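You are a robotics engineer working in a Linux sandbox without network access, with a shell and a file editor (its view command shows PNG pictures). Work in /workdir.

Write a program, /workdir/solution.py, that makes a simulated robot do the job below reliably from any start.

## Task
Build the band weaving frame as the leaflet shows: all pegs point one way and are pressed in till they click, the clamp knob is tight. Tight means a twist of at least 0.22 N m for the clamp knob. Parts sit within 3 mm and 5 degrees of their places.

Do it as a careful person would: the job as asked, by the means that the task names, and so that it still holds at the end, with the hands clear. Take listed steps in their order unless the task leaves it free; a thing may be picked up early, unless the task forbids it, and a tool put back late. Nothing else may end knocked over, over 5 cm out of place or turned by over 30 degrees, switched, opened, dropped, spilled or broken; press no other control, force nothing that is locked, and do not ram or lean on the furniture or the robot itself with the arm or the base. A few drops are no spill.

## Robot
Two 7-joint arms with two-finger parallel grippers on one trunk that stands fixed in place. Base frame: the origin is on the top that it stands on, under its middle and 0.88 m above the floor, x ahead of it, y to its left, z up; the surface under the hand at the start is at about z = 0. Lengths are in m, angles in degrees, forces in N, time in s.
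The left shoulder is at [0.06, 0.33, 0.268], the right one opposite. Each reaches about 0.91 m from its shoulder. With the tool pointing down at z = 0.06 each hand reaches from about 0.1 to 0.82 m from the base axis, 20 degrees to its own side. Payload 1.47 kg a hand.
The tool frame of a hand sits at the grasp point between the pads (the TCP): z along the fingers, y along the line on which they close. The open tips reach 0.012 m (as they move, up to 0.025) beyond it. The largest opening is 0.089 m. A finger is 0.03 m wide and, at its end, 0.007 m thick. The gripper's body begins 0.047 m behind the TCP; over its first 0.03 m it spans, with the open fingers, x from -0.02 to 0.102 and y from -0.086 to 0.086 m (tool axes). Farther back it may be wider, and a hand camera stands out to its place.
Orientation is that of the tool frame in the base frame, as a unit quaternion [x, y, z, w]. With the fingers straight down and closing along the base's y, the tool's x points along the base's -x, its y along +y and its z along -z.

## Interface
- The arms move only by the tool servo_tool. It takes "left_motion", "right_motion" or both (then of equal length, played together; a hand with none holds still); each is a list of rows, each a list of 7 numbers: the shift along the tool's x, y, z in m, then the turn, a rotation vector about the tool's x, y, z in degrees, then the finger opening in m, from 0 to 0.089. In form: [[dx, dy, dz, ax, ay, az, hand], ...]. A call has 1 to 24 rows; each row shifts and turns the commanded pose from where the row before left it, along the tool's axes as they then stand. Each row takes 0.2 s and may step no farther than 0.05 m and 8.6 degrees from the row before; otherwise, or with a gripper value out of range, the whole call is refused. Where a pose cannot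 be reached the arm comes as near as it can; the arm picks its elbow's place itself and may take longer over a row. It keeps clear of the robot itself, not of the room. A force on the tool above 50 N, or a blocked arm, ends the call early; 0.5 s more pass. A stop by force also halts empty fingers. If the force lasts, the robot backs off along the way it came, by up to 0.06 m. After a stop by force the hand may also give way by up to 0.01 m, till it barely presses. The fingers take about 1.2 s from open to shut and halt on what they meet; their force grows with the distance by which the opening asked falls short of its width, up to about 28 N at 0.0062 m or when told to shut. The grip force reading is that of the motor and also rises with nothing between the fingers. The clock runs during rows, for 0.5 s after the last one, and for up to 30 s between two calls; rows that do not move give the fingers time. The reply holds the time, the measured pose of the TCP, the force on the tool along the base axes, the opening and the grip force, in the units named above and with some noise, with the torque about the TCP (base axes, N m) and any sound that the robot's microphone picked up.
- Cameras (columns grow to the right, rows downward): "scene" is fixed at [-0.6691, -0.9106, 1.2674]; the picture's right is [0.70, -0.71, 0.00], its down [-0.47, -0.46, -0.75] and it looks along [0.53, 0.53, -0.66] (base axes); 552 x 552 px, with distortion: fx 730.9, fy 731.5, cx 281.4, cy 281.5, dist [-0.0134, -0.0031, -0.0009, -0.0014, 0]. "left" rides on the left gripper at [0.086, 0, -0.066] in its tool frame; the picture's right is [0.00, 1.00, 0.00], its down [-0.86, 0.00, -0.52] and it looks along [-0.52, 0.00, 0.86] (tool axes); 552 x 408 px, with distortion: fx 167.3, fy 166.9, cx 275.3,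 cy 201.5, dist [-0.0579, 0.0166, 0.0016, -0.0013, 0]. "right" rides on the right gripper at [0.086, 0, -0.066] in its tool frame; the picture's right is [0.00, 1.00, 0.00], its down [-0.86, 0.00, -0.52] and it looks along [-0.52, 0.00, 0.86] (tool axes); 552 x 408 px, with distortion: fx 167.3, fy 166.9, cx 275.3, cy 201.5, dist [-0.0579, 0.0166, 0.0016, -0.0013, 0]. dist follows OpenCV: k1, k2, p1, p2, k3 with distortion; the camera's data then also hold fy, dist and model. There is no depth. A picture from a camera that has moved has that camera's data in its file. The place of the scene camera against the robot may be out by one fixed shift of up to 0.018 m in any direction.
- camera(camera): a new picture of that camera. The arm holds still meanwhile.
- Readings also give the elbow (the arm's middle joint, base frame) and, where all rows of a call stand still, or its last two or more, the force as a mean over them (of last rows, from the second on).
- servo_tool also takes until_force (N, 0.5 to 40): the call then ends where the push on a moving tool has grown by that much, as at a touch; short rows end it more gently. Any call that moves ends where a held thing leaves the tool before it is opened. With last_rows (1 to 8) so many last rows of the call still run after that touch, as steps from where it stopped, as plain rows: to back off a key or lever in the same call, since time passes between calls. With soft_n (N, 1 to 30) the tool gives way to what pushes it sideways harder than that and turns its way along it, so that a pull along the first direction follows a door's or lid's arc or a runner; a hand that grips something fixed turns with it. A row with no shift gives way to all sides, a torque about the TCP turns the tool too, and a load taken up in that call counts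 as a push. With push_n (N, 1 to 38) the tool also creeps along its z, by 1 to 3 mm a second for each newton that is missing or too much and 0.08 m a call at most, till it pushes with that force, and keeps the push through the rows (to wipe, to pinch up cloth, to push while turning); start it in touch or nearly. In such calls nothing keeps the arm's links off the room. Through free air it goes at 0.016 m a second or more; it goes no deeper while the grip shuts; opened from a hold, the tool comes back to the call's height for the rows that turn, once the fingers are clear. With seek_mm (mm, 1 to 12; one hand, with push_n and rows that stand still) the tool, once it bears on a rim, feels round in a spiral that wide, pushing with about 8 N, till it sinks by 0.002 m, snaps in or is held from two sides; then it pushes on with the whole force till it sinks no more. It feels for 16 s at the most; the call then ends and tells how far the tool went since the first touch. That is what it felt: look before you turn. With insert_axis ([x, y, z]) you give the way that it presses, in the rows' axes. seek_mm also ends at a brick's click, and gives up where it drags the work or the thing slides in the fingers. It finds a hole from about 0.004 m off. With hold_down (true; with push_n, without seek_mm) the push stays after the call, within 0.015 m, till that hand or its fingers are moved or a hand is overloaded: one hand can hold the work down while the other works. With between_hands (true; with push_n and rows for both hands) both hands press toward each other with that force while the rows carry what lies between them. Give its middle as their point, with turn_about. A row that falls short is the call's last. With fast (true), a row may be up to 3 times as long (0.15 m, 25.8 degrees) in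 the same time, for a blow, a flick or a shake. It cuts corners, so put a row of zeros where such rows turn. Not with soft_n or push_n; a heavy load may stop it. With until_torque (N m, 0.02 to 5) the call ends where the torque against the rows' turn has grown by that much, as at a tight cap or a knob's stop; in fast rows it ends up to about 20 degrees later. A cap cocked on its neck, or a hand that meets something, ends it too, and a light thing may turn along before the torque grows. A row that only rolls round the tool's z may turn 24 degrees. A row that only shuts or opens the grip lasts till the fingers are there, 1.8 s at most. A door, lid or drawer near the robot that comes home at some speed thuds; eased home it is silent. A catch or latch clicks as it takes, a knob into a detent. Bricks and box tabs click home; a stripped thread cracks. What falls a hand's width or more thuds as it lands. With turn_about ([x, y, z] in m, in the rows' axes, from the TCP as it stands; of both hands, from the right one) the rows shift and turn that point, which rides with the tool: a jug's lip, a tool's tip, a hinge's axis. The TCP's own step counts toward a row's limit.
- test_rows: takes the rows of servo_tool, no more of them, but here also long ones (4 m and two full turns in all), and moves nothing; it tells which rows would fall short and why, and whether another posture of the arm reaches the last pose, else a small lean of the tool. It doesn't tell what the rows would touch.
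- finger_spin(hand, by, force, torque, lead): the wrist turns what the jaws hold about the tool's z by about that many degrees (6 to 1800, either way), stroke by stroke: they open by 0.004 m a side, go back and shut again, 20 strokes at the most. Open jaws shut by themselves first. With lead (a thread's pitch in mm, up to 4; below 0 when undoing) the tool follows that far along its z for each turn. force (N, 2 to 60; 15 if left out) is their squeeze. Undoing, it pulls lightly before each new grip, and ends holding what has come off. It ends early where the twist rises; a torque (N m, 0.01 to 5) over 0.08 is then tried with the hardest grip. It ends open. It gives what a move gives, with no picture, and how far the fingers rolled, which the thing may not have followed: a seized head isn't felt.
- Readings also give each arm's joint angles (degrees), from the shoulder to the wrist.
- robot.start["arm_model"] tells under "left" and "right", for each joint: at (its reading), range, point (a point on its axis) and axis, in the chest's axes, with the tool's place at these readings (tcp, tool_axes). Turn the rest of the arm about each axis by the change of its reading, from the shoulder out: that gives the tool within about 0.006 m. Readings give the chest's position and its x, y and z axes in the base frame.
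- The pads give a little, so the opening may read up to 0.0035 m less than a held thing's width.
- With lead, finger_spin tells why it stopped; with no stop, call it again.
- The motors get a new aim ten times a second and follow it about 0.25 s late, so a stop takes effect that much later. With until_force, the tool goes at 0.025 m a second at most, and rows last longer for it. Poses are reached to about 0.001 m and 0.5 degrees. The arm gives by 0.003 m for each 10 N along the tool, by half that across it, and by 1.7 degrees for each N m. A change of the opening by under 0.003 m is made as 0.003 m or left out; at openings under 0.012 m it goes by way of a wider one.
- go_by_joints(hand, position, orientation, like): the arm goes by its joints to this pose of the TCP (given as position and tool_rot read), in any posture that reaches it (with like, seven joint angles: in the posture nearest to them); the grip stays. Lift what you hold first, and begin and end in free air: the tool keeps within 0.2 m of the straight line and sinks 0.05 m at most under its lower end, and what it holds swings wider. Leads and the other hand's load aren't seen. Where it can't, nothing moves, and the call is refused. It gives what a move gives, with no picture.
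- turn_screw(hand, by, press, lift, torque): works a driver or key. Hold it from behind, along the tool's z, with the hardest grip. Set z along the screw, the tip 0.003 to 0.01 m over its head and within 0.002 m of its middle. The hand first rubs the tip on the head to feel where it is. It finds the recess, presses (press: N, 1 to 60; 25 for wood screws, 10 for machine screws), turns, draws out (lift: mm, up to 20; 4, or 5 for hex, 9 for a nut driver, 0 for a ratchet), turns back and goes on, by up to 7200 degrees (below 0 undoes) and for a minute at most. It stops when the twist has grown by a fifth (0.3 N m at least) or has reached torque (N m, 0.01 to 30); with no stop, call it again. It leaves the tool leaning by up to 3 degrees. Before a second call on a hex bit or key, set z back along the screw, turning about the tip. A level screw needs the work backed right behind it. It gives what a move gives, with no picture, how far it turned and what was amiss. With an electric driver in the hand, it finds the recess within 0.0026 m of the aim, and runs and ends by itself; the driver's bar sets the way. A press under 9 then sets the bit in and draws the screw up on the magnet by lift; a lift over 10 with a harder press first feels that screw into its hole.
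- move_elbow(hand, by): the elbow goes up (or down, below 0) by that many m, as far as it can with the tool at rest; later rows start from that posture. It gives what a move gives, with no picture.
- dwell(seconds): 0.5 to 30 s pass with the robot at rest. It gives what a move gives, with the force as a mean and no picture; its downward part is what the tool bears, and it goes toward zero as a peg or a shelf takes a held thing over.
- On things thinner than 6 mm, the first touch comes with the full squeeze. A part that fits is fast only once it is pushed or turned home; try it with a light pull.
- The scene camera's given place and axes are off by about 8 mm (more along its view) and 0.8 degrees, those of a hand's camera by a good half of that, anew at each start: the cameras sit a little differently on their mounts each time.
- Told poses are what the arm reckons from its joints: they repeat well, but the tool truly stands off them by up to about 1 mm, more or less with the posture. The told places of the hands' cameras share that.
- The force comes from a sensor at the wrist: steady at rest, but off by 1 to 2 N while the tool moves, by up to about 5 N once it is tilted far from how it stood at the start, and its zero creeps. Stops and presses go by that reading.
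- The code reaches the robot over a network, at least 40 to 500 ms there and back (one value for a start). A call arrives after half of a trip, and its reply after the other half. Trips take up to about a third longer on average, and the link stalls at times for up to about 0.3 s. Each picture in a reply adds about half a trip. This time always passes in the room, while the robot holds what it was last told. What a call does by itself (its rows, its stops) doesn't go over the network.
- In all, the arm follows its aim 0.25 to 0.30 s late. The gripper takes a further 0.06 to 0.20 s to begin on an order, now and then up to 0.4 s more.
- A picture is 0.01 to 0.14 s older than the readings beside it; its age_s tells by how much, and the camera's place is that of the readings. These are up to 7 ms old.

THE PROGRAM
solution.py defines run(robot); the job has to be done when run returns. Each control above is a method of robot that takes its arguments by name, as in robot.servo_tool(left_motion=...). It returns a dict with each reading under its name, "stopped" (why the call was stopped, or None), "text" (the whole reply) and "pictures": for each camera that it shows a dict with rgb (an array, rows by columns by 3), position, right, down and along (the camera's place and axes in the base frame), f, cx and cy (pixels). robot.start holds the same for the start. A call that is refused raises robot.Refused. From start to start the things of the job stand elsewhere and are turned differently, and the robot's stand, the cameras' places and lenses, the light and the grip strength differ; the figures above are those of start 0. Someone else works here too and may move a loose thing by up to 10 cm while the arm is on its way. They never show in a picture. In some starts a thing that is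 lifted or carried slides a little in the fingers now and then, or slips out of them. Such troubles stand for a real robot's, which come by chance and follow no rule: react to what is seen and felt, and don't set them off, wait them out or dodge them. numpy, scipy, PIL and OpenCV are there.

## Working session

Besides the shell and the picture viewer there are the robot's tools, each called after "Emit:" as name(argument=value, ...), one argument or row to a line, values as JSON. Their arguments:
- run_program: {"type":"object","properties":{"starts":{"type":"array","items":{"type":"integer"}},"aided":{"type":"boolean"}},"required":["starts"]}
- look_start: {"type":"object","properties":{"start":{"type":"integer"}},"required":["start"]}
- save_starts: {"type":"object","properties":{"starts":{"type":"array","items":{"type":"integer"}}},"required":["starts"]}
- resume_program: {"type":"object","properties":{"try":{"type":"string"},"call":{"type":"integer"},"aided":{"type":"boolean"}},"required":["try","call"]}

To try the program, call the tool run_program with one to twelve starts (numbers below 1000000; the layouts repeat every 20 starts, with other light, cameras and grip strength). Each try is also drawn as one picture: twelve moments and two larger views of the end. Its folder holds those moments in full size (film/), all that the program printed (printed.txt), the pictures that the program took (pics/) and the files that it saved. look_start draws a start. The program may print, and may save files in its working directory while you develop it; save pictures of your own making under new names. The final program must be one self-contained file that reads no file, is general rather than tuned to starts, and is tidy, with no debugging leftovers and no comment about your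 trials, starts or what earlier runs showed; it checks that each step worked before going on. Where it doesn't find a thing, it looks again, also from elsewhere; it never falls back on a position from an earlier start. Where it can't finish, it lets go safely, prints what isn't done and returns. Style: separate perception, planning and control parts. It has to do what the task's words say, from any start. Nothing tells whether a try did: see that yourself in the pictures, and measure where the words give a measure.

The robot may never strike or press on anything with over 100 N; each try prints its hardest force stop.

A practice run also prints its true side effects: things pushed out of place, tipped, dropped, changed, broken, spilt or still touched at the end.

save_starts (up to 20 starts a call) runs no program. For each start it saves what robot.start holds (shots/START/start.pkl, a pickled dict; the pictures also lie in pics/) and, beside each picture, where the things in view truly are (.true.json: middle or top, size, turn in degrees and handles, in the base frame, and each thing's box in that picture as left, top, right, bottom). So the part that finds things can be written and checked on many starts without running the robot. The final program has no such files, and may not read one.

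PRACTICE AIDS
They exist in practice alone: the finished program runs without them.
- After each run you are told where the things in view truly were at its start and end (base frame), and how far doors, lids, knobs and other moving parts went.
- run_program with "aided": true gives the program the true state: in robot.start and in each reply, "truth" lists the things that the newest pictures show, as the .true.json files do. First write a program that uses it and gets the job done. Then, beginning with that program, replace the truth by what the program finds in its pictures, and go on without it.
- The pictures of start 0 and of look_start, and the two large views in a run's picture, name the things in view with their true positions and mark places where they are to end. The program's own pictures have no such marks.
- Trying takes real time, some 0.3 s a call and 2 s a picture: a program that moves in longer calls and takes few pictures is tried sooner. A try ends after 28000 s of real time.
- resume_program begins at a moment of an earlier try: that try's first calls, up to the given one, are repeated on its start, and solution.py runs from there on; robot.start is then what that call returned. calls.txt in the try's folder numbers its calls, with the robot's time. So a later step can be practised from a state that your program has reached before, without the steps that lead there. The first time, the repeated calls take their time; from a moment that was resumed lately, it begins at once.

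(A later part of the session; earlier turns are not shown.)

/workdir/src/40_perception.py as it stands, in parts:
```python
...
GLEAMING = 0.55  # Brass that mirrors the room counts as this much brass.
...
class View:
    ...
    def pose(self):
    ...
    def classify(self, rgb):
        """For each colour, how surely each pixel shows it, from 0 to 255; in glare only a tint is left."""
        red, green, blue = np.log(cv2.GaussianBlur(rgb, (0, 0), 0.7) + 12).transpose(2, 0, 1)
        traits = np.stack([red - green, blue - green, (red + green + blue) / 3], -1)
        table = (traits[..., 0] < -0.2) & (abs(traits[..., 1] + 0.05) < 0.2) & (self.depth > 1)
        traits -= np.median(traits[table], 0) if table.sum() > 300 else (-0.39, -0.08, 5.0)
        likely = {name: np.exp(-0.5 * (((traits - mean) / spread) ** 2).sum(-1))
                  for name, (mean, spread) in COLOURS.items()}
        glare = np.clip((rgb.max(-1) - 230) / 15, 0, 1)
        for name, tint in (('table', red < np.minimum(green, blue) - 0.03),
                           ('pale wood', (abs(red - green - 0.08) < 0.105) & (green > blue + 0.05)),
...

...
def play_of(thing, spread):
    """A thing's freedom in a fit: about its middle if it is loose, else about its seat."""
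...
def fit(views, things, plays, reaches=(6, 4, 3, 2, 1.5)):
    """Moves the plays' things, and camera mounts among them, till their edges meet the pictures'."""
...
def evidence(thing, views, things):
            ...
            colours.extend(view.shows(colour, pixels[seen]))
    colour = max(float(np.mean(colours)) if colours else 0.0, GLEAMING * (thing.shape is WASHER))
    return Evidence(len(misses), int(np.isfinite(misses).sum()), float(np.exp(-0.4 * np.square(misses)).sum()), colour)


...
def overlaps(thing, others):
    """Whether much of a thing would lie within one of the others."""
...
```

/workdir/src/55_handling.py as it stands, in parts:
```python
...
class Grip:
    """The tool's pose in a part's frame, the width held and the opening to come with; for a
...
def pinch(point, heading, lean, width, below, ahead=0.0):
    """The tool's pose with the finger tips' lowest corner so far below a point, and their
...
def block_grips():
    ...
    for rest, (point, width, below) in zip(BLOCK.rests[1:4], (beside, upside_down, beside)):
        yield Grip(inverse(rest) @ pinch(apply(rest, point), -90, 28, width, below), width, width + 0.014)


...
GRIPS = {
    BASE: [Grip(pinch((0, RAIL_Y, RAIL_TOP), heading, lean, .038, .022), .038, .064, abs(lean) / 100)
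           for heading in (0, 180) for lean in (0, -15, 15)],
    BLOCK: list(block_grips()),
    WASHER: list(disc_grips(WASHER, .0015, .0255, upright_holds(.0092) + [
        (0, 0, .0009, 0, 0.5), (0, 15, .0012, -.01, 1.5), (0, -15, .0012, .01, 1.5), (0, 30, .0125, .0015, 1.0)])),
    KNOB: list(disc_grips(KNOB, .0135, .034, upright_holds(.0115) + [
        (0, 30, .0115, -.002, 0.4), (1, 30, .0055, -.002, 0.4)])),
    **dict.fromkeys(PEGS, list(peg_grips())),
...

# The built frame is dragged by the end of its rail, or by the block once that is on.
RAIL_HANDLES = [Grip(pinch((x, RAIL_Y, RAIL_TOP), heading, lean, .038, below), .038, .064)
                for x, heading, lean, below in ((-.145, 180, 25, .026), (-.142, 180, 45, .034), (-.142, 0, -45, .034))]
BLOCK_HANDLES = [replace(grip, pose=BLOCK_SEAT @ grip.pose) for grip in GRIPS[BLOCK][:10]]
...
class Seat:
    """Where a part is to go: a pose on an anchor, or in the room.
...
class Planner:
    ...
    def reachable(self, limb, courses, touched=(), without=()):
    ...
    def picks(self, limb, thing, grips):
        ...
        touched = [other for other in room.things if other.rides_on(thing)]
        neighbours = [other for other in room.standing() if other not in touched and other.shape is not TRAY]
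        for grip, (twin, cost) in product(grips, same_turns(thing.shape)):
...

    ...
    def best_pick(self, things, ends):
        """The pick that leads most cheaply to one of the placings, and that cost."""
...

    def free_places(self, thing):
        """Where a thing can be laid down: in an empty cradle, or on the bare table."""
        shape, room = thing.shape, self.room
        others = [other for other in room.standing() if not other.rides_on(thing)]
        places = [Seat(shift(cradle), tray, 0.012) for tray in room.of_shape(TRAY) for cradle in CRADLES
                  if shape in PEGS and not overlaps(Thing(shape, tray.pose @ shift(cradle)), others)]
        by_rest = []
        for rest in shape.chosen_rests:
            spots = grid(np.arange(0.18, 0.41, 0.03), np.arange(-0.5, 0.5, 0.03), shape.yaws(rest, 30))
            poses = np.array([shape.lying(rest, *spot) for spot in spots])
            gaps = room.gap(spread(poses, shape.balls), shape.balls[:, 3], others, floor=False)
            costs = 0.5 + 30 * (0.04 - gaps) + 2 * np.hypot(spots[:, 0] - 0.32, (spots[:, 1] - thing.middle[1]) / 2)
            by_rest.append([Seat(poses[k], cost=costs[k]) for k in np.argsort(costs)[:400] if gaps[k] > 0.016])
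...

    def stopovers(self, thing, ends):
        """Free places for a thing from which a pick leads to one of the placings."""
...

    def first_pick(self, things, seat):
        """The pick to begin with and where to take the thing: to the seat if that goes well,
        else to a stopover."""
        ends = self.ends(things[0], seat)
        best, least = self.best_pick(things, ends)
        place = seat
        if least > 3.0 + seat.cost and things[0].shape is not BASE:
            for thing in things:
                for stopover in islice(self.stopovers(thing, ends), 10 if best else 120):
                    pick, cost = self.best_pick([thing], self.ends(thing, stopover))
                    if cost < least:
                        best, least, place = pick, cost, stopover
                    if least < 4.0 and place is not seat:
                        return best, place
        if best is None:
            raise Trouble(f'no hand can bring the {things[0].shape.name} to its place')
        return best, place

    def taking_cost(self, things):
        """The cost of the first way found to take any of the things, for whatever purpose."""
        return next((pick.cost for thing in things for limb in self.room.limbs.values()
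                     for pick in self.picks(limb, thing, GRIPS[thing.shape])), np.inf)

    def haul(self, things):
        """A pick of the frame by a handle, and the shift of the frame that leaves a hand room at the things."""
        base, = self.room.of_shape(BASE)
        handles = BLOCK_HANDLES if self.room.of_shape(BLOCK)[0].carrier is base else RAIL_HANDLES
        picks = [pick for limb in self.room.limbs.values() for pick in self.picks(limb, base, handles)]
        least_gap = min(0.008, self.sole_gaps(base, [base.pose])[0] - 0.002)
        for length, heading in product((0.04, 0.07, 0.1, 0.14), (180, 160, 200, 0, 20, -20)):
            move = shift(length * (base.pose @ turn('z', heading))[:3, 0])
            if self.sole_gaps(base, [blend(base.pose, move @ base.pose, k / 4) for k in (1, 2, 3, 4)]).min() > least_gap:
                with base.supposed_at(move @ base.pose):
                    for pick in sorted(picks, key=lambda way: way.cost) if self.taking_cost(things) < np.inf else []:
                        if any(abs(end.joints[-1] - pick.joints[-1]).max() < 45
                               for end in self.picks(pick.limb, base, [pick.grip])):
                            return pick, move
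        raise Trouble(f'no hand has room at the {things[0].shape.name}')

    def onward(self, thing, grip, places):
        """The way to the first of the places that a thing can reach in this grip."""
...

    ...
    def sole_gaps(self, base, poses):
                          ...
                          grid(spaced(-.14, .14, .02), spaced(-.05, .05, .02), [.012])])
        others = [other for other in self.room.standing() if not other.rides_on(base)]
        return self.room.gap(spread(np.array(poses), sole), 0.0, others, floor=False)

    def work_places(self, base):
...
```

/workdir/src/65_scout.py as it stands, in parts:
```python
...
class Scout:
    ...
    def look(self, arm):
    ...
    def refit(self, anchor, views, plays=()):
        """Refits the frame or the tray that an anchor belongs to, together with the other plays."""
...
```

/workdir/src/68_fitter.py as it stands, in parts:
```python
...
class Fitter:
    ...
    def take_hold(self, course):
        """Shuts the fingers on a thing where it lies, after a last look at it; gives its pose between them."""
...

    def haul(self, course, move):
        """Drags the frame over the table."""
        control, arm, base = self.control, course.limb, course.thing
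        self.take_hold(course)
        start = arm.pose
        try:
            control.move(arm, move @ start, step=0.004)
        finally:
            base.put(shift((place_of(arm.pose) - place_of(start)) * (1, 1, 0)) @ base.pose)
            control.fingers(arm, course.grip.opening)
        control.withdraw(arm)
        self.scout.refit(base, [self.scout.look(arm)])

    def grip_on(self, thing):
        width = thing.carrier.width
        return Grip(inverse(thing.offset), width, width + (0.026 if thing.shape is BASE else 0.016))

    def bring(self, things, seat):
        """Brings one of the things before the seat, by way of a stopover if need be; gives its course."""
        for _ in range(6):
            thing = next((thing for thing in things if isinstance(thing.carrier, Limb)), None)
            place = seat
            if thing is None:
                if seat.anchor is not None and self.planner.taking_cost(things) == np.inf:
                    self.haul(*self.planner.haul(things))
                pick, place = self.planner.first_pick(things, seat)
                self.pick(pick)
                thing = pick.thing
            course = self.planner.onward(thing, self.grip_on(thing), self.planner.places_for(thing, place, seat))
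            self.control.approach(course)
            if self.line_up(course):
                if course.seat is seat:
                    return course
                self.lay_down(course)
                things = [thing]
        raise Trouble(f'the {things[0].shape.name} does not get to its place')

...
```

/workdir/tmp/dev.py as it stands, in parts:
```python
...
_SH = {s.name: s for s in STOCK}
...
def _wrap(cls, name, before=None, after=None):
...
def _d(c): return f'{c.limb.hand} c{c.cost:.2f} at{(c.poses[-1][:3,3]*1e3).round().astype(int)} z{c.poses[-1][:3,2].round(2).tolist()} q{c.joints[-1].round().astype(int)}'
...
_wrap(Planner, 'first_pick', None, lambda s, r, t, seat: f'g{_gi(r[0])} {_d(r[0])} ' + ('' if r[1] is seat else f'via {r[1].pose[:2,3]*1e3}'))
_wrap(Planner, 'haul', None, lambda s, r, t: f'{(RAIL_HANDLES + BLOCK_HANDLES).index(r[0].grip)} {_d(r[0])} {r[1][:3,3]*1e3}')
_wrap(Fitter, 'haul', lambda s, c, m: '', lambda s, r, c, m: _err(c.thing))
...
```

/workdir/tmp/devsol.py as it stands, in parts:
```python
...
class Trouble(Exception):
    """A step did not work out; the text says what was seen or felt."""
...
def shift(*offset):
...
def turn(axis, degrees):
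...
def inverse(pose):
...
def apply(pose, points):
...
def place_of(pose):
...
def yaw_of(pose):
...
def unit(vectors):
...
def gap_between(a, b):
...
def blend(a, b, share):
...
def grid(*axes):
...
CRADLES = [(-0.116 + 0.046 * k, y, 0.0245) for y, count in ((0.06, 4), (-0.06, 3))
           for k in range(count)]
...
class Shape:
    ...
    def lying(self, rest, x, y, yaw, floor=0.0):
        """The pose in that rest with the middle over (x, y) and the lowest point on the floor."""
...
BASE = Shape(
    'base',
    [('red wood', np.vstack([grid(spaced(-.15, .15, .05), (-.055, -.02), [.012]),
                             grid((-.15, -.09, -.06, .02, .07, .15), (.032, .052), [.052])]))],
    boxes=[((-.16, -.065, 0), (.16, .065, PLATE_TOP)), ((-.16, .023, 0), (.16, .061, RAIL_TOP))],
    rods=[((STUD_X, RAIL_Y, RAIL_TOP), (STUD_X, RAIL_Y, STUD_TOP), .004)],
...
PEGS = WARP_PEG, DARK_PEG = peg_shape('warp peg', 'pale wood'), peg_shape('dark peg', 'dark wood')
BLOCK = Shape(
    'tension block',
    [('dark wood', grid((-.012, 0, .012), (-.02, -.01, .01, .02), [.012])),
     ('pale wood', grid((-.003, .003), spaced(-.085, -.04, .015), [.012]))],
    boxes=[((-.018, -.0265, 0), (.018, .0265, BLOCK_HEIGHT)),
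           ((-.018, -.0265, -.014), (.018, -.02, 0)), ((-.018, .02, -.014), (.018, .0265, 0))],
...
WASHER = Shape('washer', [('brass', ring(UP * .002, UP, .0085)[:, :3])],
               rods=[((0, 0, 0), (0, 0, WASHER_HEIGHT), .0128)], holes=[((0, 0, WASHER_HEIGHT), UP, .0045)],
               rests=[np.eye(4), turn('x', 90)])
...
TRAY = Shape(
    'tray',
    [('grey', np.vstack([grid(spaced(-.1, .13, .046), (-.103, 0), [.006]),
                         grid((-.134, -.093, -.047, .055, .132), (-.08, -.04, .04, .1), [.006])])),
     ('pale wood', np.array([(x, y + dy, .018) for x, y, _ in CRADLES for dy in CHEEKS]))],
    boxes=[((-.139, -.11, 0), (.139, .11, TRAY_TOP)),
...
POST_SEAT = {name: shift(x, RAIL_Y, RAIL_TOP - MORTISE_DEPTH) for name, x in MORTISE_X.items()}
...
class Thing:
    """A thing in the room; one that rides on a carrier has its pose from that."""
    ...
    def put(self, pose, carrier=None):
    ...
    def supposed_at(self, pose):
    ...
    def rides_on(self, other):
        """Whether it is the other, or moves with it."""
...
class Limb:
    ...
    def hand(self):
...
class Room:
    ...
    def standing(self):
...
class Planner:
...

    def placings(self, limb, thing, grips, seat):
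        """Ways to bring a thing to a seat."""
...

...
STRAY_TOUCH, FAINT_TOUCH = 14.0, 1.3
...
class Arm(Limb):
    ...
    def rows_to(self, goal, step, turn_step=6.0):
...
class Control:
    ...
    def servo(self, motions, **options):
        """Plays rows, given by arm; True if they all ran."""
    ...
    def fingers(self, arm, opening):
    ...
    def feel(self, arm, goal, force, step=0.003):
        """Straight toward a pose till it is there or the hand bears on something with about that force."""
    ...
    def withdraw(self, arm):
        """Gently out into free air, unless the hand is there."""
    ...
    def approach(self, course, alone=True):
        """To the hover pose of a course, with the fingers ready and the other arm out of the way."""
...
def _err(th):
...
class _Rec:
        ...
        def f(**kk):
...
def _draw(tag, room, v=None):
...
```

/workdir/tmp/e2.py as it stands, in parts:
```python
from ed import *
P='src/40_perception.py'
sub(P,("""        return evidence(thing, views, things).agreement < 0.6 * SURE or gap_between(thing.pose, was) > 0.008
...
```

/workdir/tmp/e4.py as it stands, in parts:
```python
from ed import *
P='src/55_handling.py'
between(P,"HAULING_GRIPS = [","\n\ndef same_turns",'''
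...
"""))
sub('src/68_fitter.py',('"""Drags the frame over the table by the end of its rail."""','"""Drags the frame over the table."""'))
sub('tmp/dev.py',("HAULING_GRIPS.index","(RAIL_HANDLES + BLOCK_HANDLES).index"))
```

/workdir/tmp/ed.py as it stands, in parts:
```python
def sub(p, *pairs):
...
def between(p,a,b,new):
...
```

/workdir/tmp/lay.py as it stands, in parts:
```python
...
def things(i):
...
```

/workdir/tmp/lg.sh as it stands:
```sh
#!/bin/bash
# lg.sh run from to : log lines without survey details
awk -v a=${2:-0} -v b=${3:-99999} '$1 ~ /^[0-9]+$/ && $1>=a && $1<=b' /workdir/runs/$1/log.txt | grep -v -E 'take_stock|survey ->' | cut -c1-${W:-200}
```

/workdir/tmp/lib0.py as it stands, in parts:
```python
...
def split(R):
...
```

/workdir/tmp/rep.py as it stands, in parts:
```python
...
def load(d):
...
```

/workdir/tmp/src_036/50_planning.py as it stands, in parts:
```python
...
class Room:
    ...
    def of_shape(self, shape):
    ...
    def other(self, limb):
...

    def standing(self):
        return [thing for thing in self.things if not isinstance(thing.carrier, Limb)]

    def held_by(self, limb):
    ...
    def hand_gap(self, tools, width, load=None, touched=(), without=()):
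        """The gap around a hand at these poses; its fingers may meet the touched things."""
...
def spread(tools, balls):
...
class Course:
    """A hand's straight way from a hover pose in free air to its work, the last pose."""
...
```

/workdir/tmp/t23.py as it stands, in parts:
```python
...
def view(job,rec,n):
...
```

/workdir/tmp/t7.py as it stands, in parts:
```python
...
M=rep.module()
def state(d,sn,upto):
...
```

View /workdir/tmp/m.jpg

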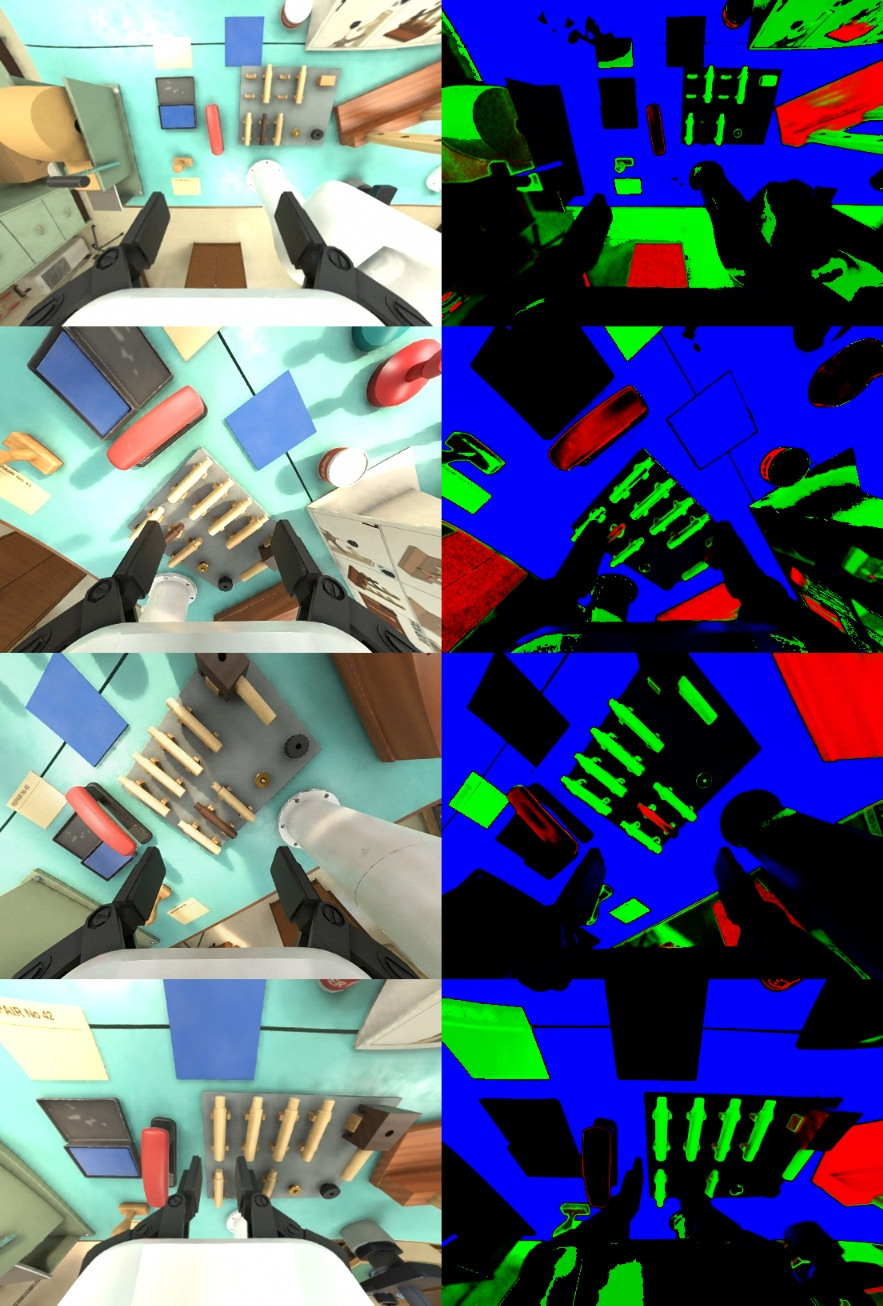

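```bash
cd /workdir/tmp; python3 - <<'E'
from ed import *
sub('src/40_perception.py',
("glare = np.clip((rgb.max(-1) - 230) / 15, 0, 1)","glare = np.clip((rgb[..., 1] - 225) / 15, 0, 1)"))
E
python3 t41.py 036_start65 83 66 | tail -8; cd ..; ./build.sh; cat build.sh; cp solution.py tmp/sol_037.py; rm -rf tmp/src_037; cp -r src tmp/src_037; ls runs/036_start65 | head -30
```

```text
[296. 529.  24.] [66, 24, 69] 143 149 0.96 [251.  247.5 208. ]
[303. 484.  24.] [66, 69, 24] 140 149 0.97 [250.5 246.  201.5]
[310. 438.  24.] [69, 66, 24] 140 154 0.97 [255. 250. 193.]
[316. 393.  24.] [69, 66, 24] 133 150 0.94 [206.5 173.5 119. ]
[179. 512.  24.] [66, 24, 69] 165 182 0.96 [250.  248.  207.5]
[184. 467.  24.] [66, 69, 24] 181 182 0.05 [127.   88.5  63.5]
[190. 421.  24.] [66, 69, 24] 179 183 0.93 [212.5 181.  129. ]
['base', 'leaflet', 'tray', 'tall post', 'short post', 'tension block', 'dark peg', 'warp peg', 'warp peg', 'warp peg', 'warp peg', 'warp peg', 'warp peg', 'clamp knob', 'washer']
#!/bin/bash
cd /workdir; cat src/[0-9]*.py > sol.py; cp sol.py solution.py
calls.txt
film
film.png
log.txt
pics
printed.txt
rec.pkl
solution.py
```

```bash
cd /workdir/tmp; W=170 ./lg.sh 036_start78 318 345 | grep -v "step ->"; echo; W=170 ./lg.sh 036_start66 880 1100 | grep -v -E "step ->|views" | head -40; for s in 66 68 72; do grep -n -B6 "base is not where" ../runs/036_start$s/log.txt | grep -v -E "err\[.*tilt [0-9N]*(one)?$|take_stock" | cut -c1-170; done
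```

```text
 321    640 feel -> left left[ 0.4 -0.2 -0.3] F[0.3 1.  0.2] [0.0s]
 321    640 === STEP the tension block
 321    640 haul -> 0 left c0.00 at[265 -65  63] z[0.0, 0.42, -0.91] q[ 68  26  -1 110 -10  68 -17] [ -0.1 -40.   -0.1] [0.5s]
 321    640 haul 
 327    649   recheck base err[-0.2  1.5 -0.4] yaw 90.0/90.0 tilt 0 ev131/140,0.95
 329    653   recheck base err[-0.2  1.1 -0.2] yaw 89.9/90.0 tilt 0 ev127/136,0.94
 331    658   feel -> left left[ 0.2 -0.4 -0.7] F[0.  0.9 0.5] [0.0s]
 333    662   MOVED tall frame post [-1. -2.  0.] to [265. 202. 137.] yaw 90.0 90.0 tilt 90
 333    662   MOVED short frame post [-1. -2.  0.] to [265.  67. 119.] yaw 90.0 89.0 tilt 90
 333    662   MOVED warp peg [-1. -3.  0.] to [308.  66. 187.] yaw 90.0 89.0 tilt 90
 333    662   MOVED warp peg [-1. -2. -1.] to [308. 202. 222.] yaw 90.0 90.0 tilt 89
 333    662   MOVED weaving frame base [-1. -2.  0.] to [307.  87.  53.] yaw 90.0 90.0 tilt 0
 334    664 TROUBLE the left hand was stopped: stopped in row 4 (left hand): the force on the tool changed by as much as was asked; the commanded pose now lies on the row
 335    667 feel -> left left[0.6 0.3 0.1] F[0.1 1.2 0.4] [0.0s]
 335    667 survey 

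 916   1900 === STEP the washer
 916   1900 first_pick -> g7 right c2.52 at[ 414 -105   28] z[-0.21, 0.15, -0.97] q[   4   18   23  134   11   38 -126]  [1.7s]
 928   1929 recheck washer err[ 1.5 -0.1 -0.7] yaw -6.7/-112.0 tilt 180 ev29/29,0.98
 930   1932 recheck washer err[ 1.5 -0.2 -0.8] yaw -2.4/-112.0 tilt 180 ev27/29,0.97
 934   1941 MOVED weaving frame leaflet [3. 0. 0.] to [533. -55. 133.] yaw -90.0 -90.0 tilt 0
 939   1949 feel -> right left[-0.  -0.2 -3.2] F[-1.1 -0.9  0.1] [0.0s]
 940   1951 MOVED brass washer [5. 9. 0.] to [422. -98.   2.] yaw -112.0 -107.0 tilt 180
 940   1951 STOP servo_tool stopped in row 2 (right hand): the held thing left the tool; the commanded pose is now the measured one
 941   1954 MOVED brass washer [ 6. 10.  0.] to [428. -88.   2.] yaw -107.0 -107.0 tilt 180
 941   1954 TROUBLE the fingers shut to 0 mm, which is not the washer
 942   1956 feel -> right left[ 0.1 -0.3  0.4] F[-0.1 -0.5 -0.4] [0.0s]
 942   1956 survey 
 982   2027 === STEP the washer
 982   2027 TROUBLE no hand has room at the washer
 982   2027 survey 
1025   2111 === STEP the washer
1025   2111 TROUBLE no hand has room at the washer
34- 105    232 slide_in -> out -1.2 F[-0.6 -1.1 -4.8] [0.0s]
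35- 107    236 feel -> right left[ 0.1 -0.4 -0.5] F[-0.4  0.1  0.1] [0.0s]
36- 108    236 === STEP the short post
37- 108    236 first_pick -> g6 right c0.29 at[ 293 -345   30] z[-0.48, 0.03, -0.87] q[ -4   3   1 151   0  55   0]  [0.8s]
38- 113    248 MOVED weaving frame base [-65.   4.   0.] to [ 235. -126.   53.] yaw 95.0 96.0 tilt 0
39- 115    249 recheck short post err[ 0.2 -0.  -0.1] yaw -94.1/-94.0 tilt 0 ev80/80,0.97
40: 115    249 TROUBLE the base is not where it was
34- 102    172   feel -> right left[ 0.1  0.1 -1.8] F[-0.2  0.  -8.1] [0.0s]
35- 102    172 slide_in -> out -0.2 F[-0.2  0.  -8.1] [0.0s]
36- 104    174 === STEP the short post
37- 104    174 first_pick -> g4 left c0.11 at[ 215 -129   31] z[-0.59, 0.05, -0.81] q[  59   35    0  105   31   67 -145]  [0.9s]
38- 117    196 recheck short post err[-0.1 -0.   0.6] yaw -94.9/-95.0 tilt 0 ev68/70,0.97
39- 119    199 recheck short post err[-0.1  0.1  0.6] yaw -94.7/-95.0 tilt 0 ev68/70,0.97
40: 119    199 TROUBLE the base is not where it was
244- 575   1100 slide_in -> out 1.2 F[-0.3  0.6  0.8] [0.0s]
245- 577   1104 feel -> left left[-0.1 -0.1 -0.2] F[-0.1  0.2  0.3] [0.0s]
246- 578   1104 in_place -> True tension block err[-0.8  0.6 -0.5] yaw 114.6/115.0 tilt 0 ev53/57,0.93 [0.3s]
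247- 578   1104 === STEP the washer
248- 578   1104 first_pick -> g2 left c0.17 at[218 250  38] z[-0.35, 0.24, -0.91] q[ 29 -12   1 166  -3  52  -3]  [5.3s]
249- 587   1126 recheck washer err[ 0.4  0.5 -0.6] yaw -94.5/-91.0 tilt 0 ev29/29,0.95
250: 587   1126 TROUBLE the base is not where it was
```

```bash
cd /workdir/tmp; python3 - <<'E'
import rep,numpy as np
rec=rep.load('036_start78')
for n,name,kw,r in rec:
    if 328<=n<=337 and isinstance(r,dict) and name!='camera':
        h='left' if 'left_motion' in kw or kw.get('hand')=='left' else 'right'
        print(n,name,h,len(kw.get(h+'_motion',[])),r[h+'_position'],r[h+'_ft_force'],r[h+'_wrist_torque'],r[h+'_width'],r['stopped'])
E
```

```text
328 servo_tool left 5 [0.266, -0.0645, 0.103] [0.0, 1.1, 0.4] [-0.15, -0.01, -0.04] 0.0644 None
330 servo_tool left 2 [0.2656, -0.0652, 0.0926] [0.4, 0.9, 0.3] [-0.12, 0.03, -0.02] 0.0644 None
331 servo_tool left 11 [0.2654, -0.0647, 0.0639] [0.0, 0.9, 0.5] [-0.14, -0.01, -0.04] 0.0644 None
332 servo_tool left 3 [0.2664, -0.0648, 0.0645] [2.8, 1.4, 1.9] [-0.22, -0.06, -0.16] 0.038 None
333 servo_tool left 12 [0.2648, -0.0686, 0.0632] [0.3, -2.5, 0.3] [-0.22, 0.03, -0.28] 0.038 stopped in row 4 (left hand): the force on the tool changed by as much as was asked; the commanded pose now lies on the row's line, as far along as the tool got
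334 servo_tool left 3 [0.2656, -0.0666, 0.0634] [0.0, 0.8, 0.2] [-0.09, -0.01, -0.04] 0.0636 None
335 servo_tool left 9 [0.265, -0.0669, 0.1033] [0.1, 1.2, 0.4] [-0.17, 0.01, -0.03] 0.0636 None
336 go_by_joints left 0 [0.2649, -0.0652, 0.193] [-0.1, 1.0, 0.2] [-0.12, -0.02, -0.04] 0.0636 None
337 go_by_joints left 0 [0.4215, 0.1108, 0.2555] [-0.1, 1.2, 0.4] [-0.17, -0.03, -0.01] 0.0636 None
```

```bash
cd /workdir/tmp; cat > t45.py <<'E'
from t23 import *
ims=[]
for a in sys.argv[1:]:
    d,sn,n=a.split(':'); sn,n=int(sn),int(n); job,rec=state(d,sn,n); v=view(job,rec,n); b=job.base; th=job.room.standing()
    print(M._err(b),M.evidence(b,[v],th),np.linalg.norm(b.middle-v.eye))
    was=b.pose
    with b.supposed_at(was):
        M.fit([v],th,[M.play_of(b,M.ON_ITS_FLOOR)]); print('  ',M._err(b),M.evidence(b,[v],th),M.gap_between(b.pose,was))
    M._draw('t',job.room,v); ims.append(cv2.imread(f'o{n:04d}_t.jpg')); import os; os.remove(f'o{n:04d}_t.jpg')
cv2.imwrite('m.jpg',np.hstack(ims))
E
python3 t45.py 036_start68:104:119 036_start72:578:587
```

```text
base err[-0.3  0.3 -0.6] yaw 105.3/105.0 tilt 0 Evidence(sought=35, found=19, closeness=14.656801891242758, colour=0.0) 0.2646545765937537
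   base err[ 1.6 -0.3 -0.5] yaw 103.7/105.0 tilt 0 Evidence(sought=39, found=30, closeness=25.72455239991921, colour=0.0) 0.0020101247261124877
base err[ 0.8  1.6 -1.1] yaw 114.6/115.0 tilt 0 Evidence(sought=22, found=7, closeness=4.788153624737157, colour=0.0) 0.23706345958815225
   base err[ 0.1  0.9 -1.2] yaw 114.8/115.0 tilt 0 Evidence(sought=22, found=13, closeness=10.963588676672694, colour=0.0) 0.0010091187372271717
```

View /workdir/tmp/m.jpg

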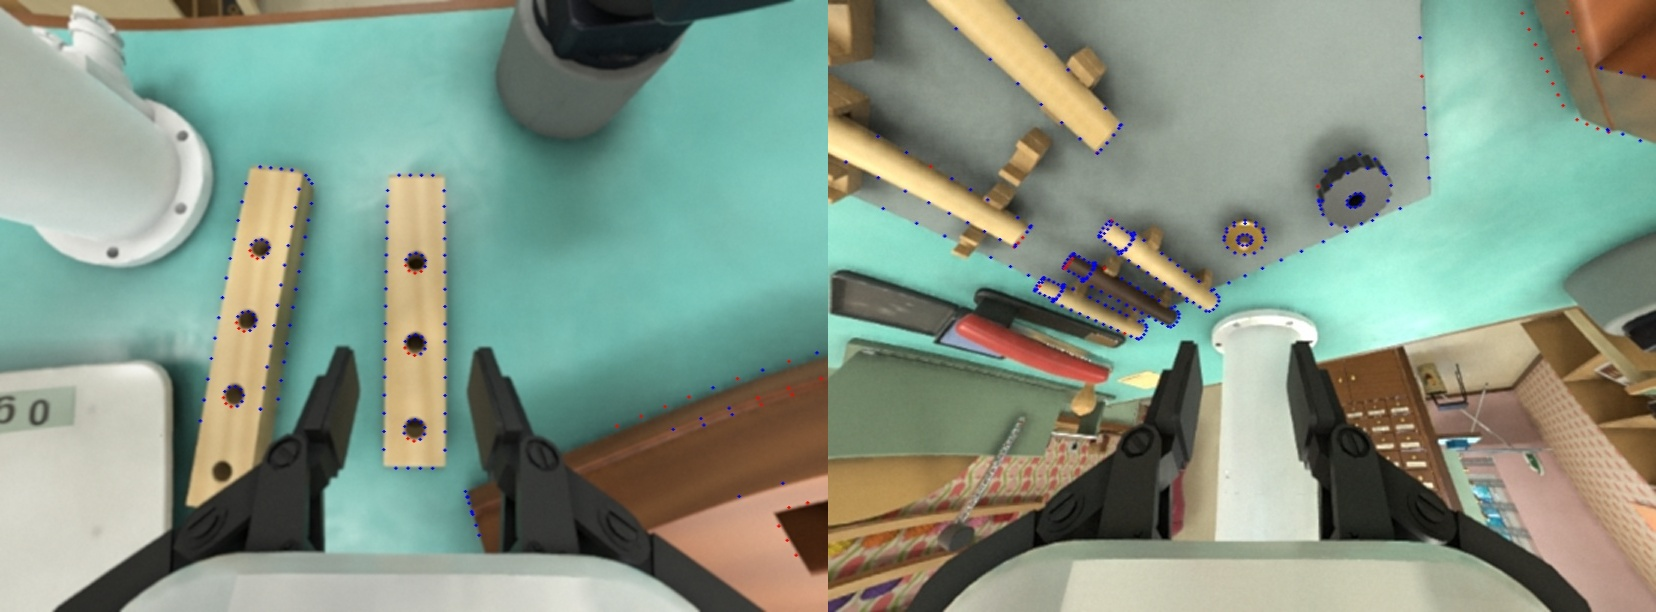

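```bash
cd /workdir/tmp; python3 - <<'E'
from ed import *
sub('src/40_perception.py',
("colour = max(float(np.mean(colours)) if colours else 0.0, GLEAMING * (thing.shape is WASHER))",
 "colour = max(float(np.mean(colours or [0.5])), GLEAMING * (thing.shape is WASHER))"))
sub('src/55_handling.py',
("""        yield Grip(inverse(rest) @ pinch(apply(rest, point), -90, 28, width, below), width, width + 0.014)
""","""        for heading, lean in product((-90, 90), (28, 0, -28)):
            yield Grip(inverse(rest) @ pinch(apply(rest, point), heading, lean, width, below), width, width + 0.014)
"""),
("""        (0, 30, .0115, -.002, 0.4), (1, 30, .0055, -.002, 0.4)])),""",
"""        (0, 30, .0115, -.002, 0.4), (1, 30, .0055, -.002, 0.4), (1, 0, .0055, 0, 0.4), (1, -25, .0055, .002, 0.4),
        (0, 90, .015, -.008, 0.6), (0, -90, .015, .008, 0.6)])),"""),
("""        by_rest = []
        for rest in shape.chosen_rests:
""","""        by_rest, as_it_is = [], max(shape.rests, key=lambda rest: rest[2, :3] @ thing.pose[2, :3])
        for rest in shape.chosen_rests + [as_it_is] * all(rest is not as_it_is for rest in shape.chosen_rests):
"""))
between('src/55_handling.py',"    def first_pick(self","    def onward(self",'''    def first_pick(self, things, seat):
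        """The pick to begin with and where to take the thing: to the seat if that goes well,
        else to a stopover, or to one that leads to such a stopover."""
        ends = self.ends(things[0], seat)
        best, least = self.best_pick(things, ends)
        place = seat
        for thing in things if least > 3.0 + seat.cost and things[0].shape is not BASE else []:
            goals = ends
            for _ in range(2):
                farther = {limb: [] for limb in ends}
                for stopover in islice(self.stopovers(thing, goals), 10 if best else 40):
                    there = self.ends(thing, stopover)
                    pick, cost = self.best_pick([thing], there)
                    if cost < least:
                        best, least, place = pick, cost, stopover
                    if least < 4.0 and place is not seat:
                        return best, place
                    farther = {limb: farther[limb] + there[limb] for limb in ends}
                if best:
                    break
                goals = farther
        if best is None:
            raise Trouble(f'no hand can bring the {things[0].shape.name} to its place')
        return best, place

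    def taking_cost(self, things):
        """The cost of the best way to take one of the things, for whatever purpose; any easy one will do."""
        least = np.inf
        for thing, limb in product(things, self.room.limbs.values()):
            if least > AWKWARD:
                least = min([least] + [pick.cost for pick in self.picks(limb, thing, GRIPS[thing.shape])])
        return least

    def freeing_moves(self, things, mover, moves, gaps):
        """Those moves of one thing that leave a hand room at the things; gaps gives the room
        about the mover at some poses, which is not to get less on the way."""
        least_gap = min(0.008, gaps([mover.pose])[0] - 0.002)
        for move in moves:
            if gaps([blend(mover.pose, move @ mover.pose, k / 8) for k in range(1, 9)]).min() > least_gap:
                with mover.supposed_at(move @ mover.pose):
                    cost = self.taking_cost(things)
                if cost < AWKWARD - 0.5:
                    yield move

    def drag(self, thing):
        """A course that sets shut finger tips on top of a thing and draws it into the open, if there is one."""
        moves = [shift(length * turn('z', heading)[:3, 0]) for length in (0.04, 0.08, 0.13) for heading in range(0, 360, 30)]
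        gaps = partial(self.gaps_about, thing)
        moves.sort(key=lambda move: np.linalg.norm(move[:3, 3]) - 4 * gaps([move @ thing.pose])[0])
        body = apply(thing.pose, grid(*thing.shape.solids[0].T))
        top = np.r_[body[:, :2].mean(0), body[:, 2].max()]
        for move in islice(self.freeing_moves([thing], thing, moves, gaps), 6):
            courses = []
            for heading, lean, ahead in product(range(0, 360, 30), (0, 15), (0, 0.006)):
                tool = pinch(top + ahead * unit(move[:3, 3]), heading, lean, 0.0, -0.002)
                poses = [shift(0, 0, 0.02) @ tool] + [blend(tool, move @ tool, k / 3) for k in range(4)]
                gap = self.room.hand_gap(np.array(poses), 0.0, without=[thing, *self.room.of_shape(TRAY)]).min()
                courses.append(Course(poses, 0.0, lean / 30 + 50 * ahead + 200 * max(0, 0.003 - gap), None, thing))
            found = [course for limb in self.room.limbs.values() for course in self.reachable(limb, courses, [thing])]
            if found:
                return min(found, key=lambda course: course.cost)
        return None

    def haul(self, things):
        """A pick of the frame by a handle, and a shift of the frame that leaves a hand room at the things, if any."""
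        base, = self.room.of_shape(BASE)
        handles = BLOCK_HANDLES if self.room.of_shape(BLOCK)[0].carrier is base else RAIL_HANDLES
        picks = sorted((pick for limb in self.room.limbs.values() for pick in self.picks(limb, base, handles)),
                       key=lambda way: way.cost)
        moves = [shift(length * (base.pose @ turn('z', heading))[:3, 0]) for length in (0.04, 0.07, 0.1, 0.14)
                 for heading in (180, 160, 200, 0, 20, -20, 135, -135, 45, -45, 90, -90)]
        for move in self.freeing_moves(things, base, moves, partial(self.sole_gaps, base)):
            with base.supposed_at(move @ base.pose):
                for pick in picks:
                    if any(abs(end.joints[-1] - pick.joints[-1]).max() < 45 for end in self.picks(pick.limb, base, [pick.grip])):
                        return pick, move
        return None

''')
sub('src/55_handling.py',
("""        others = [other for other in room.standing() if not other.rides_on(thing)]
        places = [Seat(shift(cradle), tray, 0.012) for tray in room.of_shape(TRAY) for cradle in CRADLES
                  if shape in PEGS and not overlaps(Thing(shape, tray.pose @ shift(cradle)), others)]
""","""        places = [Seat(shift(cradle), tray, 0.012) for tray in room.of_shape(TRAY) for cradle in CRADLES
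                  if shape in PEGS and not overlaps(Thing(shape, tray.pose @ shift(cradle)), room.standing(thing))]
"""),
("""            poses = np.array([shape.lying(rest, *spot) for spot in spots])
            gaps = room.gap(spread(poses, shape.balls), shape.balls[:, 3], others, floor=False)
""","""            poses = [shape.lying(rest, *spot) for spot in spots]
            gaps = self.gaps_about(thing, poses)
"""),
("""    def free_places(self, thing):
""","""    def gaps_about(self, thing, poses):
        balls = thing.shape.balls
        return self.room.gap(spread(np.array(poses), balls), balls[:, 3], self.room.standing(thing), floor=False)

    def free_places(self, thing):
"""),
("""        others = [other for other in self.room.standing() if not other.rides_on(base)]
        return self.room.gap(spread(np.array(poses), sole), 0.0, others, floor=False)
""","""        return self.room.gap(spread(np.array(poses), sole), 0.0, self.room.standing(base), floor=False)
"""),
("""        neighbours = [other for other in room.standing() if other not in touched and other.shape is not TRAY]""",
"""        neighbours = [other for other in room.standing(thing) if other.shape is not TRAY]"""),
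("""# The built frame is dragged by""","""AWKWARD = 3.0  # The cost from which it is worth making room for a pick.

# The built frame is dragged by"""))
sub('src/50_planning.py',
("""    def standing(self):
        return [thing for thing in self.things if not isinstance(thing.carrier, Limb)]
""","""    def standing(self, but=None):
        return [thing for thing in self.things if not isinstance(thing.carrier, Limb) and not thing.rides_on(but)]
"""))
between('src/68_fitter.py',"    def haul(self","    def grip_on(self",'''    def haul(self, course, move):
        """Drags the frame over the table."""
        control, arm, base = self.control, course.limb, course.thing
        self.take_hold(course)
        start = arm.pose
        control.feel(arm, move @ start, 22, 0.004)
        base.put(shift((place_of(arm.pose) - place_of(start)) * (1, 1, 0)) @ base.pose)
        control.fingers(arm, course.grip.opening)
        control.withdraw(arm)
        self.scout.refit(base, [self.scout.look(arm)])

    def drag(self, course):
        """Draws a thing along under the finger tips."""
        control, arm, thing = self.control, course.limb, course.thing
        control.approach(course)
        control.move(arm, course.poses[1], 0.001)
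        control.feel(arm, shift(0, 0, -0.008) @ course.poses[2], 4, 0.002)
        if gap_between(arm.pose, course.poses[2]) > 0.006:
            raise Trouble(f'the finger tips do not come to rest on the {thing.shape.name}')
        move = course.poses[-1] @ inverse(course.poses[2])
        control.servo({arm: arm.rows_to(move @ arm.pose, 0.006)}, push_n=4.0)
        thing.put(move @ thing.pose)
        control.feel(arm, shift(0, 0, 0.03) @ arm.pose, STRAY_TOUCH, 0.005)

    def make_room(self, things):
        """Where no hand gets at any of the things with ease, moves one of them or else the frame."""
        if self.planner.taking_cost(things) > AWKWARD:
            drag = next(filter(None, map(self.planner.drag, things)), None)
            haul = None if drag else self.planner.haul(things)
            if drag:
                self.drag(drag)
            elif haul:
                self.haul(*haul)

''')
sub('src/68_fitter.py',
("""                if seat.anchor is not None and self.planner.taking_cost(things) == np.inf:
                    self.haul(*self.planner.haul(things))
""","""                if seat.anchor is not None:
                    self.make_room(things)
"""))
sub('tmp/dev.py',
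("""lambda s, r, t: f'{(RAIL_HANDLES + BLOCK_HANDLES).index(r[0].grip)} {_d(r[0])} {r[1][:3,3]*1e3}')""","""lambda s, r, t: r and f'{(RAIL_HANDLES + BLOCK_HANDLES).index(r[0].grip)} {_d(r[0])} {r[1][:3,3]*1e3}')
_wrap(Planner, 'drag', None, lambda s, r, t: r and f'{_d(r)} by {(r.poses[-1] - r.poses[2])[:3,3]*1e3}')
_wrap(Fitter, 'drag', lambda s, c: '', lambda s, r, c: _err(c.thing))"""))
E
cat > t46.py <<'E'
from t7 import *
for a in sys.argv[1:]:
    d,sn,name=a.split(':'); sn=int(sn); job,rec=state(d,sn,sn); P=job.planner; room=job.room; th=room.of_shape(M._SH[name])[0]
    seat={'tension block':M.Seat(M.BLOCK_SEAT,job.base,M.STUD_TOP-M.RAIL_TOP),'washer':M.Seat(M.WASHER_SEAT,job.base,.02,.012),'clamp knob':M.Seat(M.shift(0,0,M.THREAD)@M.KNOB_SEAT,job.base,.011)}.get(name) or M.Seat(M.POST_SEAT[name],job.base,M.MORTISE_DEPTH)
    print('=====',a)
    for k in range(4):
        c=P.taking_cost([th]); print((th.middle*1e3).round(),th.pose[2,:3].round(1),round(M.yaw_of(th.pose)),'taking',c)
        if c>M.AWKWARD:
            dr=P.drag(th)
            if dr: th.put(dr.poses[-1]@M.inverse(dr.poses[2])@th.pose)
            else:
                h=P.haul([th])
                if h: job.base.put(h[1]@job.base.pose)
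        t0=time.time()
        try: pick,place=P.first_pick([th],seat)
        except M.Trouble as e: print(e,time.time()-t0); break
        if place is seat: break
        th.put(place.pose)
E
time python3 t46.py "036_start62:237:short post" "036_start64:178:short post" "036_start63:467:tension block" "036_start68:581:tension block" "036_start66:982:washer" "036_start67:853:clamp knob" "035_start58:686:tension block" 2>&1 | cut -c1-200
```

```text
===== 036_start62:237:short post
[119. -59.  10.] [0. 1. 0.] -158 taking 2.136375933801046
first_pick -> g37 right c2.14 at[122 -68  31] z[-0.16, 0.39, -0.91] q[ 43   4  -5 171 -86 -24  12] via [ 150. -140.] [10.7s]
[ 240. -140.   10.] [-0.  1.  0.] 90 taking 0.012708934523749072
first_pick -> g26 left c0.01 at[ 307 -140   30] z[-0.71, 0.0, -0.71] q[  48   51    0   80   32   84 -145]  [0.9s]
===== 036_start64:178:short post
[198. -70.  10.] [-0. -1.  0.] 14 taking inf
drag -> left c0.00 at[163 -50  47] z[-0.0, -0.0, -1.0] q[ 74   6   1 145   0  29  45] by [-34.6  20.    0. ] [1.3s]
first_pick -> g12 right c1.10 at[161 -40  31] z[0.1, -0.41, -0.91] q[ 77   9   0 142 -14  52 -16]  [1.1s]
===== 036_start63:467:tension block
[391. 152.  19.] [-0. -0. -1.] 6 taking inf
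drag -> None [0.1s]
haul -> 0 left c0.00 at[ 303 -116   64] z[-0.07, 0.42, -0.91] q[ 65  38   0  90  -7  76 -13] [-32.8  22.9  -0. ] [0.4s]
no hand can bring the tension block to its place 82.31566262245178
===== 036_start68:581:tension block
[317. 340.  26.] [ 1. -0.  0.] -33 taking inf
drag -> None [0.1s]
haul -> None [0.5s]
no hand can bring the tension block to its place 80.18851971626282
===== 036_start66:982:washer
[427. -88.   2.] [-0. -0.  1.] 2 taking inf
drag -> left c0.29 at[387 -88  29] z[0.0, 0.0, -1.0] q[  52   28    0  114    0   37 -128] by [-40.   0.   0.] [1.2s]
first_pick -> g6 right c1.50 at[386 -91  28] z[-0.12, -0.23, -0.97] q[ 39  18   0 130  -8  47 -17]  [2.2s]
===== 036_start67:853:clamp knob
[152. 155.  10.] [-0. -0. -1.] 3 taking 0.4097314722694064
no hand can bring the clamp knob to its place 129.59014678001404
===== 035_start58:686:tension block
[326. 284.  28.] [ 0. -0.  1.] 81 taking inf
drag -> left c0.50 at[266 309  76] z[-0.26, -0.0, -0.97] q[  4 -25   1 167   2  53   3] by [-34.6  20.    0. ] [1.4s]
first_pick -> g2 left c0.15 at[266 308  54] z[-0.26, 0.04, -0.97] q[  6 -20   1 168   0  47  -2]  [1.1s]
real	5m20.472s
user	5m19.730s
sys	0m0.506s
```

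```bash
cd /workdir/tmp; cat > t47.py <<'E'
from t7 import *
import collections
d,sn,name=sys.argv[1].split(':'); sn=int(sn); job,rec=state(d,sn,sn); P=job.planner; room=job.room; th=room.of_shape(M._SH[name])[0]
seat={'tension block':M.Seat(M.BLOCK_SEAT,job.base,M.STUD_TOP-M.RAIL_TOP),'washer':M.Seat(M.WASHER_SEAT,job.base,.02,.012),'clamp knob':M.Seat(M.shift(0,0,M.THREAD)@M.KNOB_SEAT,job.base,.011)}[name]
G=M.GRIPS[th.shape]; f=lambda cs: sorted({(c.limb.hand[0],G.index(c.grip)) for c in cs})
ends=P.ends(th,seat); print('ends',f(sum(ends.values(),[])))
print('picks',f(sum([P.picks(l,th,G) for l in ends],[])))
fp=P.free_places(th); print(len(fp),collections.Counter(tuple(p.pose[2,:3].round().astype(int).tolist()) for p in fp))
for p in fp[:int(sys.argv[2])]:
    if abs(p.pose[2,2])<.5:
        with th.supposed_at(p.pose): pk=f(sum([P.picks(l,th,G) for l in ends],[]))
        print((M.apply(p.pose,th.shape.middle)*1e3).round(),p.pose[2,:3].round(),round(M.yaw_of(p.pose)),'picks',pk,'placings',f(sum(P.ends(th,p).values(),[])))
E
python3 t47.py "036_start67:853:clamp knob" 45; python3 t34.py 036_start63 467; cp m.png m1.png; python3 t34.py 036_start68 581; cp m.png m2.png;  python3 t34.py 036_start67 853; python3 -c "
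import cv2,numpy as np
cv2.imwrite('m.png',np.vstack([cv2.imread(f) for f in ('m1.png','m2.png','m.png')]))"
```

```text
ends [('l', 0), ('l', 1), ('l', 2), ('l', 3), ('l', 4), ('l', 5), ('r', 0), ('r', 1), ('r', 2), ('r', 3), ('r', 4), ('r', 5)]
picks [('l', 6), ('l', 7), ('l', 8), ('r', 6), ('r', 8)]
504 Counter({(0, 1, 0): 400, (0, 0, 1): 52, (0, 0, -1): 52})
[180. -20.  16.] [0. 1. 0.] -60 picks [('l', 10), ('r', 10)] placings [('l', 10), ('r', 10)]
[180. -20.  16.] [0. 1. 0.] -90 picks [('l', 9), ('r', 9)] placings [('l', 9), ('r', 9)]
[180. -20.  16.] [0. 1. 0.] 90 picks [('l', 10), ('r', 10)] placings [('l', 10), ('r', 10)]
[180. -20.  16.] [0. 1. 0.] -30 picks [('l', 10), ('r', 10)] placings [('l', 10), ('r', 10)]
[180. -20.  16.] [0. 1. 0.] -120 picks [] placings []
[180. -50.  16.] [0. 1. 0.] 120 picks [('l', 9), ('l', 10), ('r', 9), ('r', 10)] placings [('l', 9), ('l', 10), ('r', 9), ('r', 10)]
[180. -50.  16.] [0. 1. 0.] 150 picks [('l', 9), ('r', 9)] placings [('l', 9), ('r', 9)]
[180. -50.  16.] [0. 1. 0.] -150 picks [('l', 9), ('l', 10), ('r', 9), ('r', 10)] placings [('l', 9), ('l', 10), ('r', 9), ('r', 10)]
[180. -50.  16.] [0. 1. 0.] 60 picks [] placings []
[180. -50.  16.] [0. 1. 0.] 90 picks [('l', 9), ('l', 10), ('r', 9), ('r', 10)] placings [('l', 9), ('l', 10), ('r', 9), ('r', 10)]
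[180. -50.  16.] [0. 1. 0.] 0 picks [('l', 9), ('l', 10), ('r', 9), ('r', 10)] placings [('l', 9), ('l', 10), ('r', 9), ('r', 10)]
[180. -50.  16.] [0. 1. 0.] 180 picks [('l', 9), ('l', 10), ('r', 9), ('r', 10)] placings [('l', 9), ('l', 10), ('r', 9), ('r', 10)]
[180. -50.  16.] [0. 1. 0.] -90 picks [('l', 9), ('l', 10), ('r', 9), ('r', 10)] placings [('l', 9), ('l', 10), ('r', 9), ('r', 10)]
[180. -50.  16.] [0. 1. 0.] -60 picks [('l', 9), ('l', 10), ('r', 9), ('r', 10)] placings [('l', 9), ('l', 10), ('r', 9), ('r', 10)]
[180. -50.  16.] [0. 1. 0.] -120 picks [] placings []
base [318.  44.  53.] 100 None
leaflet [511. 145. 132.] -89 None
tray [266. 414.  13.] -87 None
tall post [256. 150. 137.] 100 base
short post [280.  17. 120.] 100 base
dark peg [203. 481.  25.] -87 None
warp peg [322.  24. 188.] 100 short post
warp peg [206. 435.  25.] -87 None
warp peg [328. 395.  25.] -87 None
warp peg [323. 487.  25.] -87 None
warp peg [201. 527.  25.] -87 None
clamp knob [201. 306.  18.] -87 None
washer [197. 376.  19.] -102 None
warp peg [298. 157. 223.] 100 tall post
tension block [391. 152.  19.] 6 None
base [317.  35.  53.] 106 None
leaflet [512. 143. 132.] -90 None
tray [280. 405.  13.] -90 None
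short post [282.   4. 119.] 106 base
dark peg [221. 476.  24.] -90 None
warp peg [221. 430.  24.] -90 None
warp peg [288. 146. 223.] 106 tall post
warp peg [341. 384.  24.] -90 None
warp peg [324.  16. 187.] 106 short post
warp peg [221. 521.  25.] -90 None
warp peg [341. 476.  24.] -90 None
clamp knob [210. 301.  18.] -91 None
washer [210. 371.  19.] -98 None
tall post [246. 134. 137.] 106 base
tension block [317. 340.  26.] -33 None
base [306. -66.  52.] 99 None
leaflet [513.  48. 132.] -90 None
tray [281. 306.  12.] -90 None
tall post [246.  41. 136.] 99 base
short post [268. -93. 119.] 99 base
tension block [ 316. -191.   66.] 99 base
dark peg [222. 377.  23.] -90 None
warp peg [222. 422.  24.] -90 None
warp peg [222. 330.  24.] -90 None
warp peg [342. 330.  24.] -90 None
warp peg [342. 422.  24.] -90 None
warp peg [310. -86. 187.] 99 short post
warp peg [289.  48. 222.] 99 tall post
washer [ 285. -196.   86.] 99 base
clamp knob [152. 155.  10.] 3 None
```

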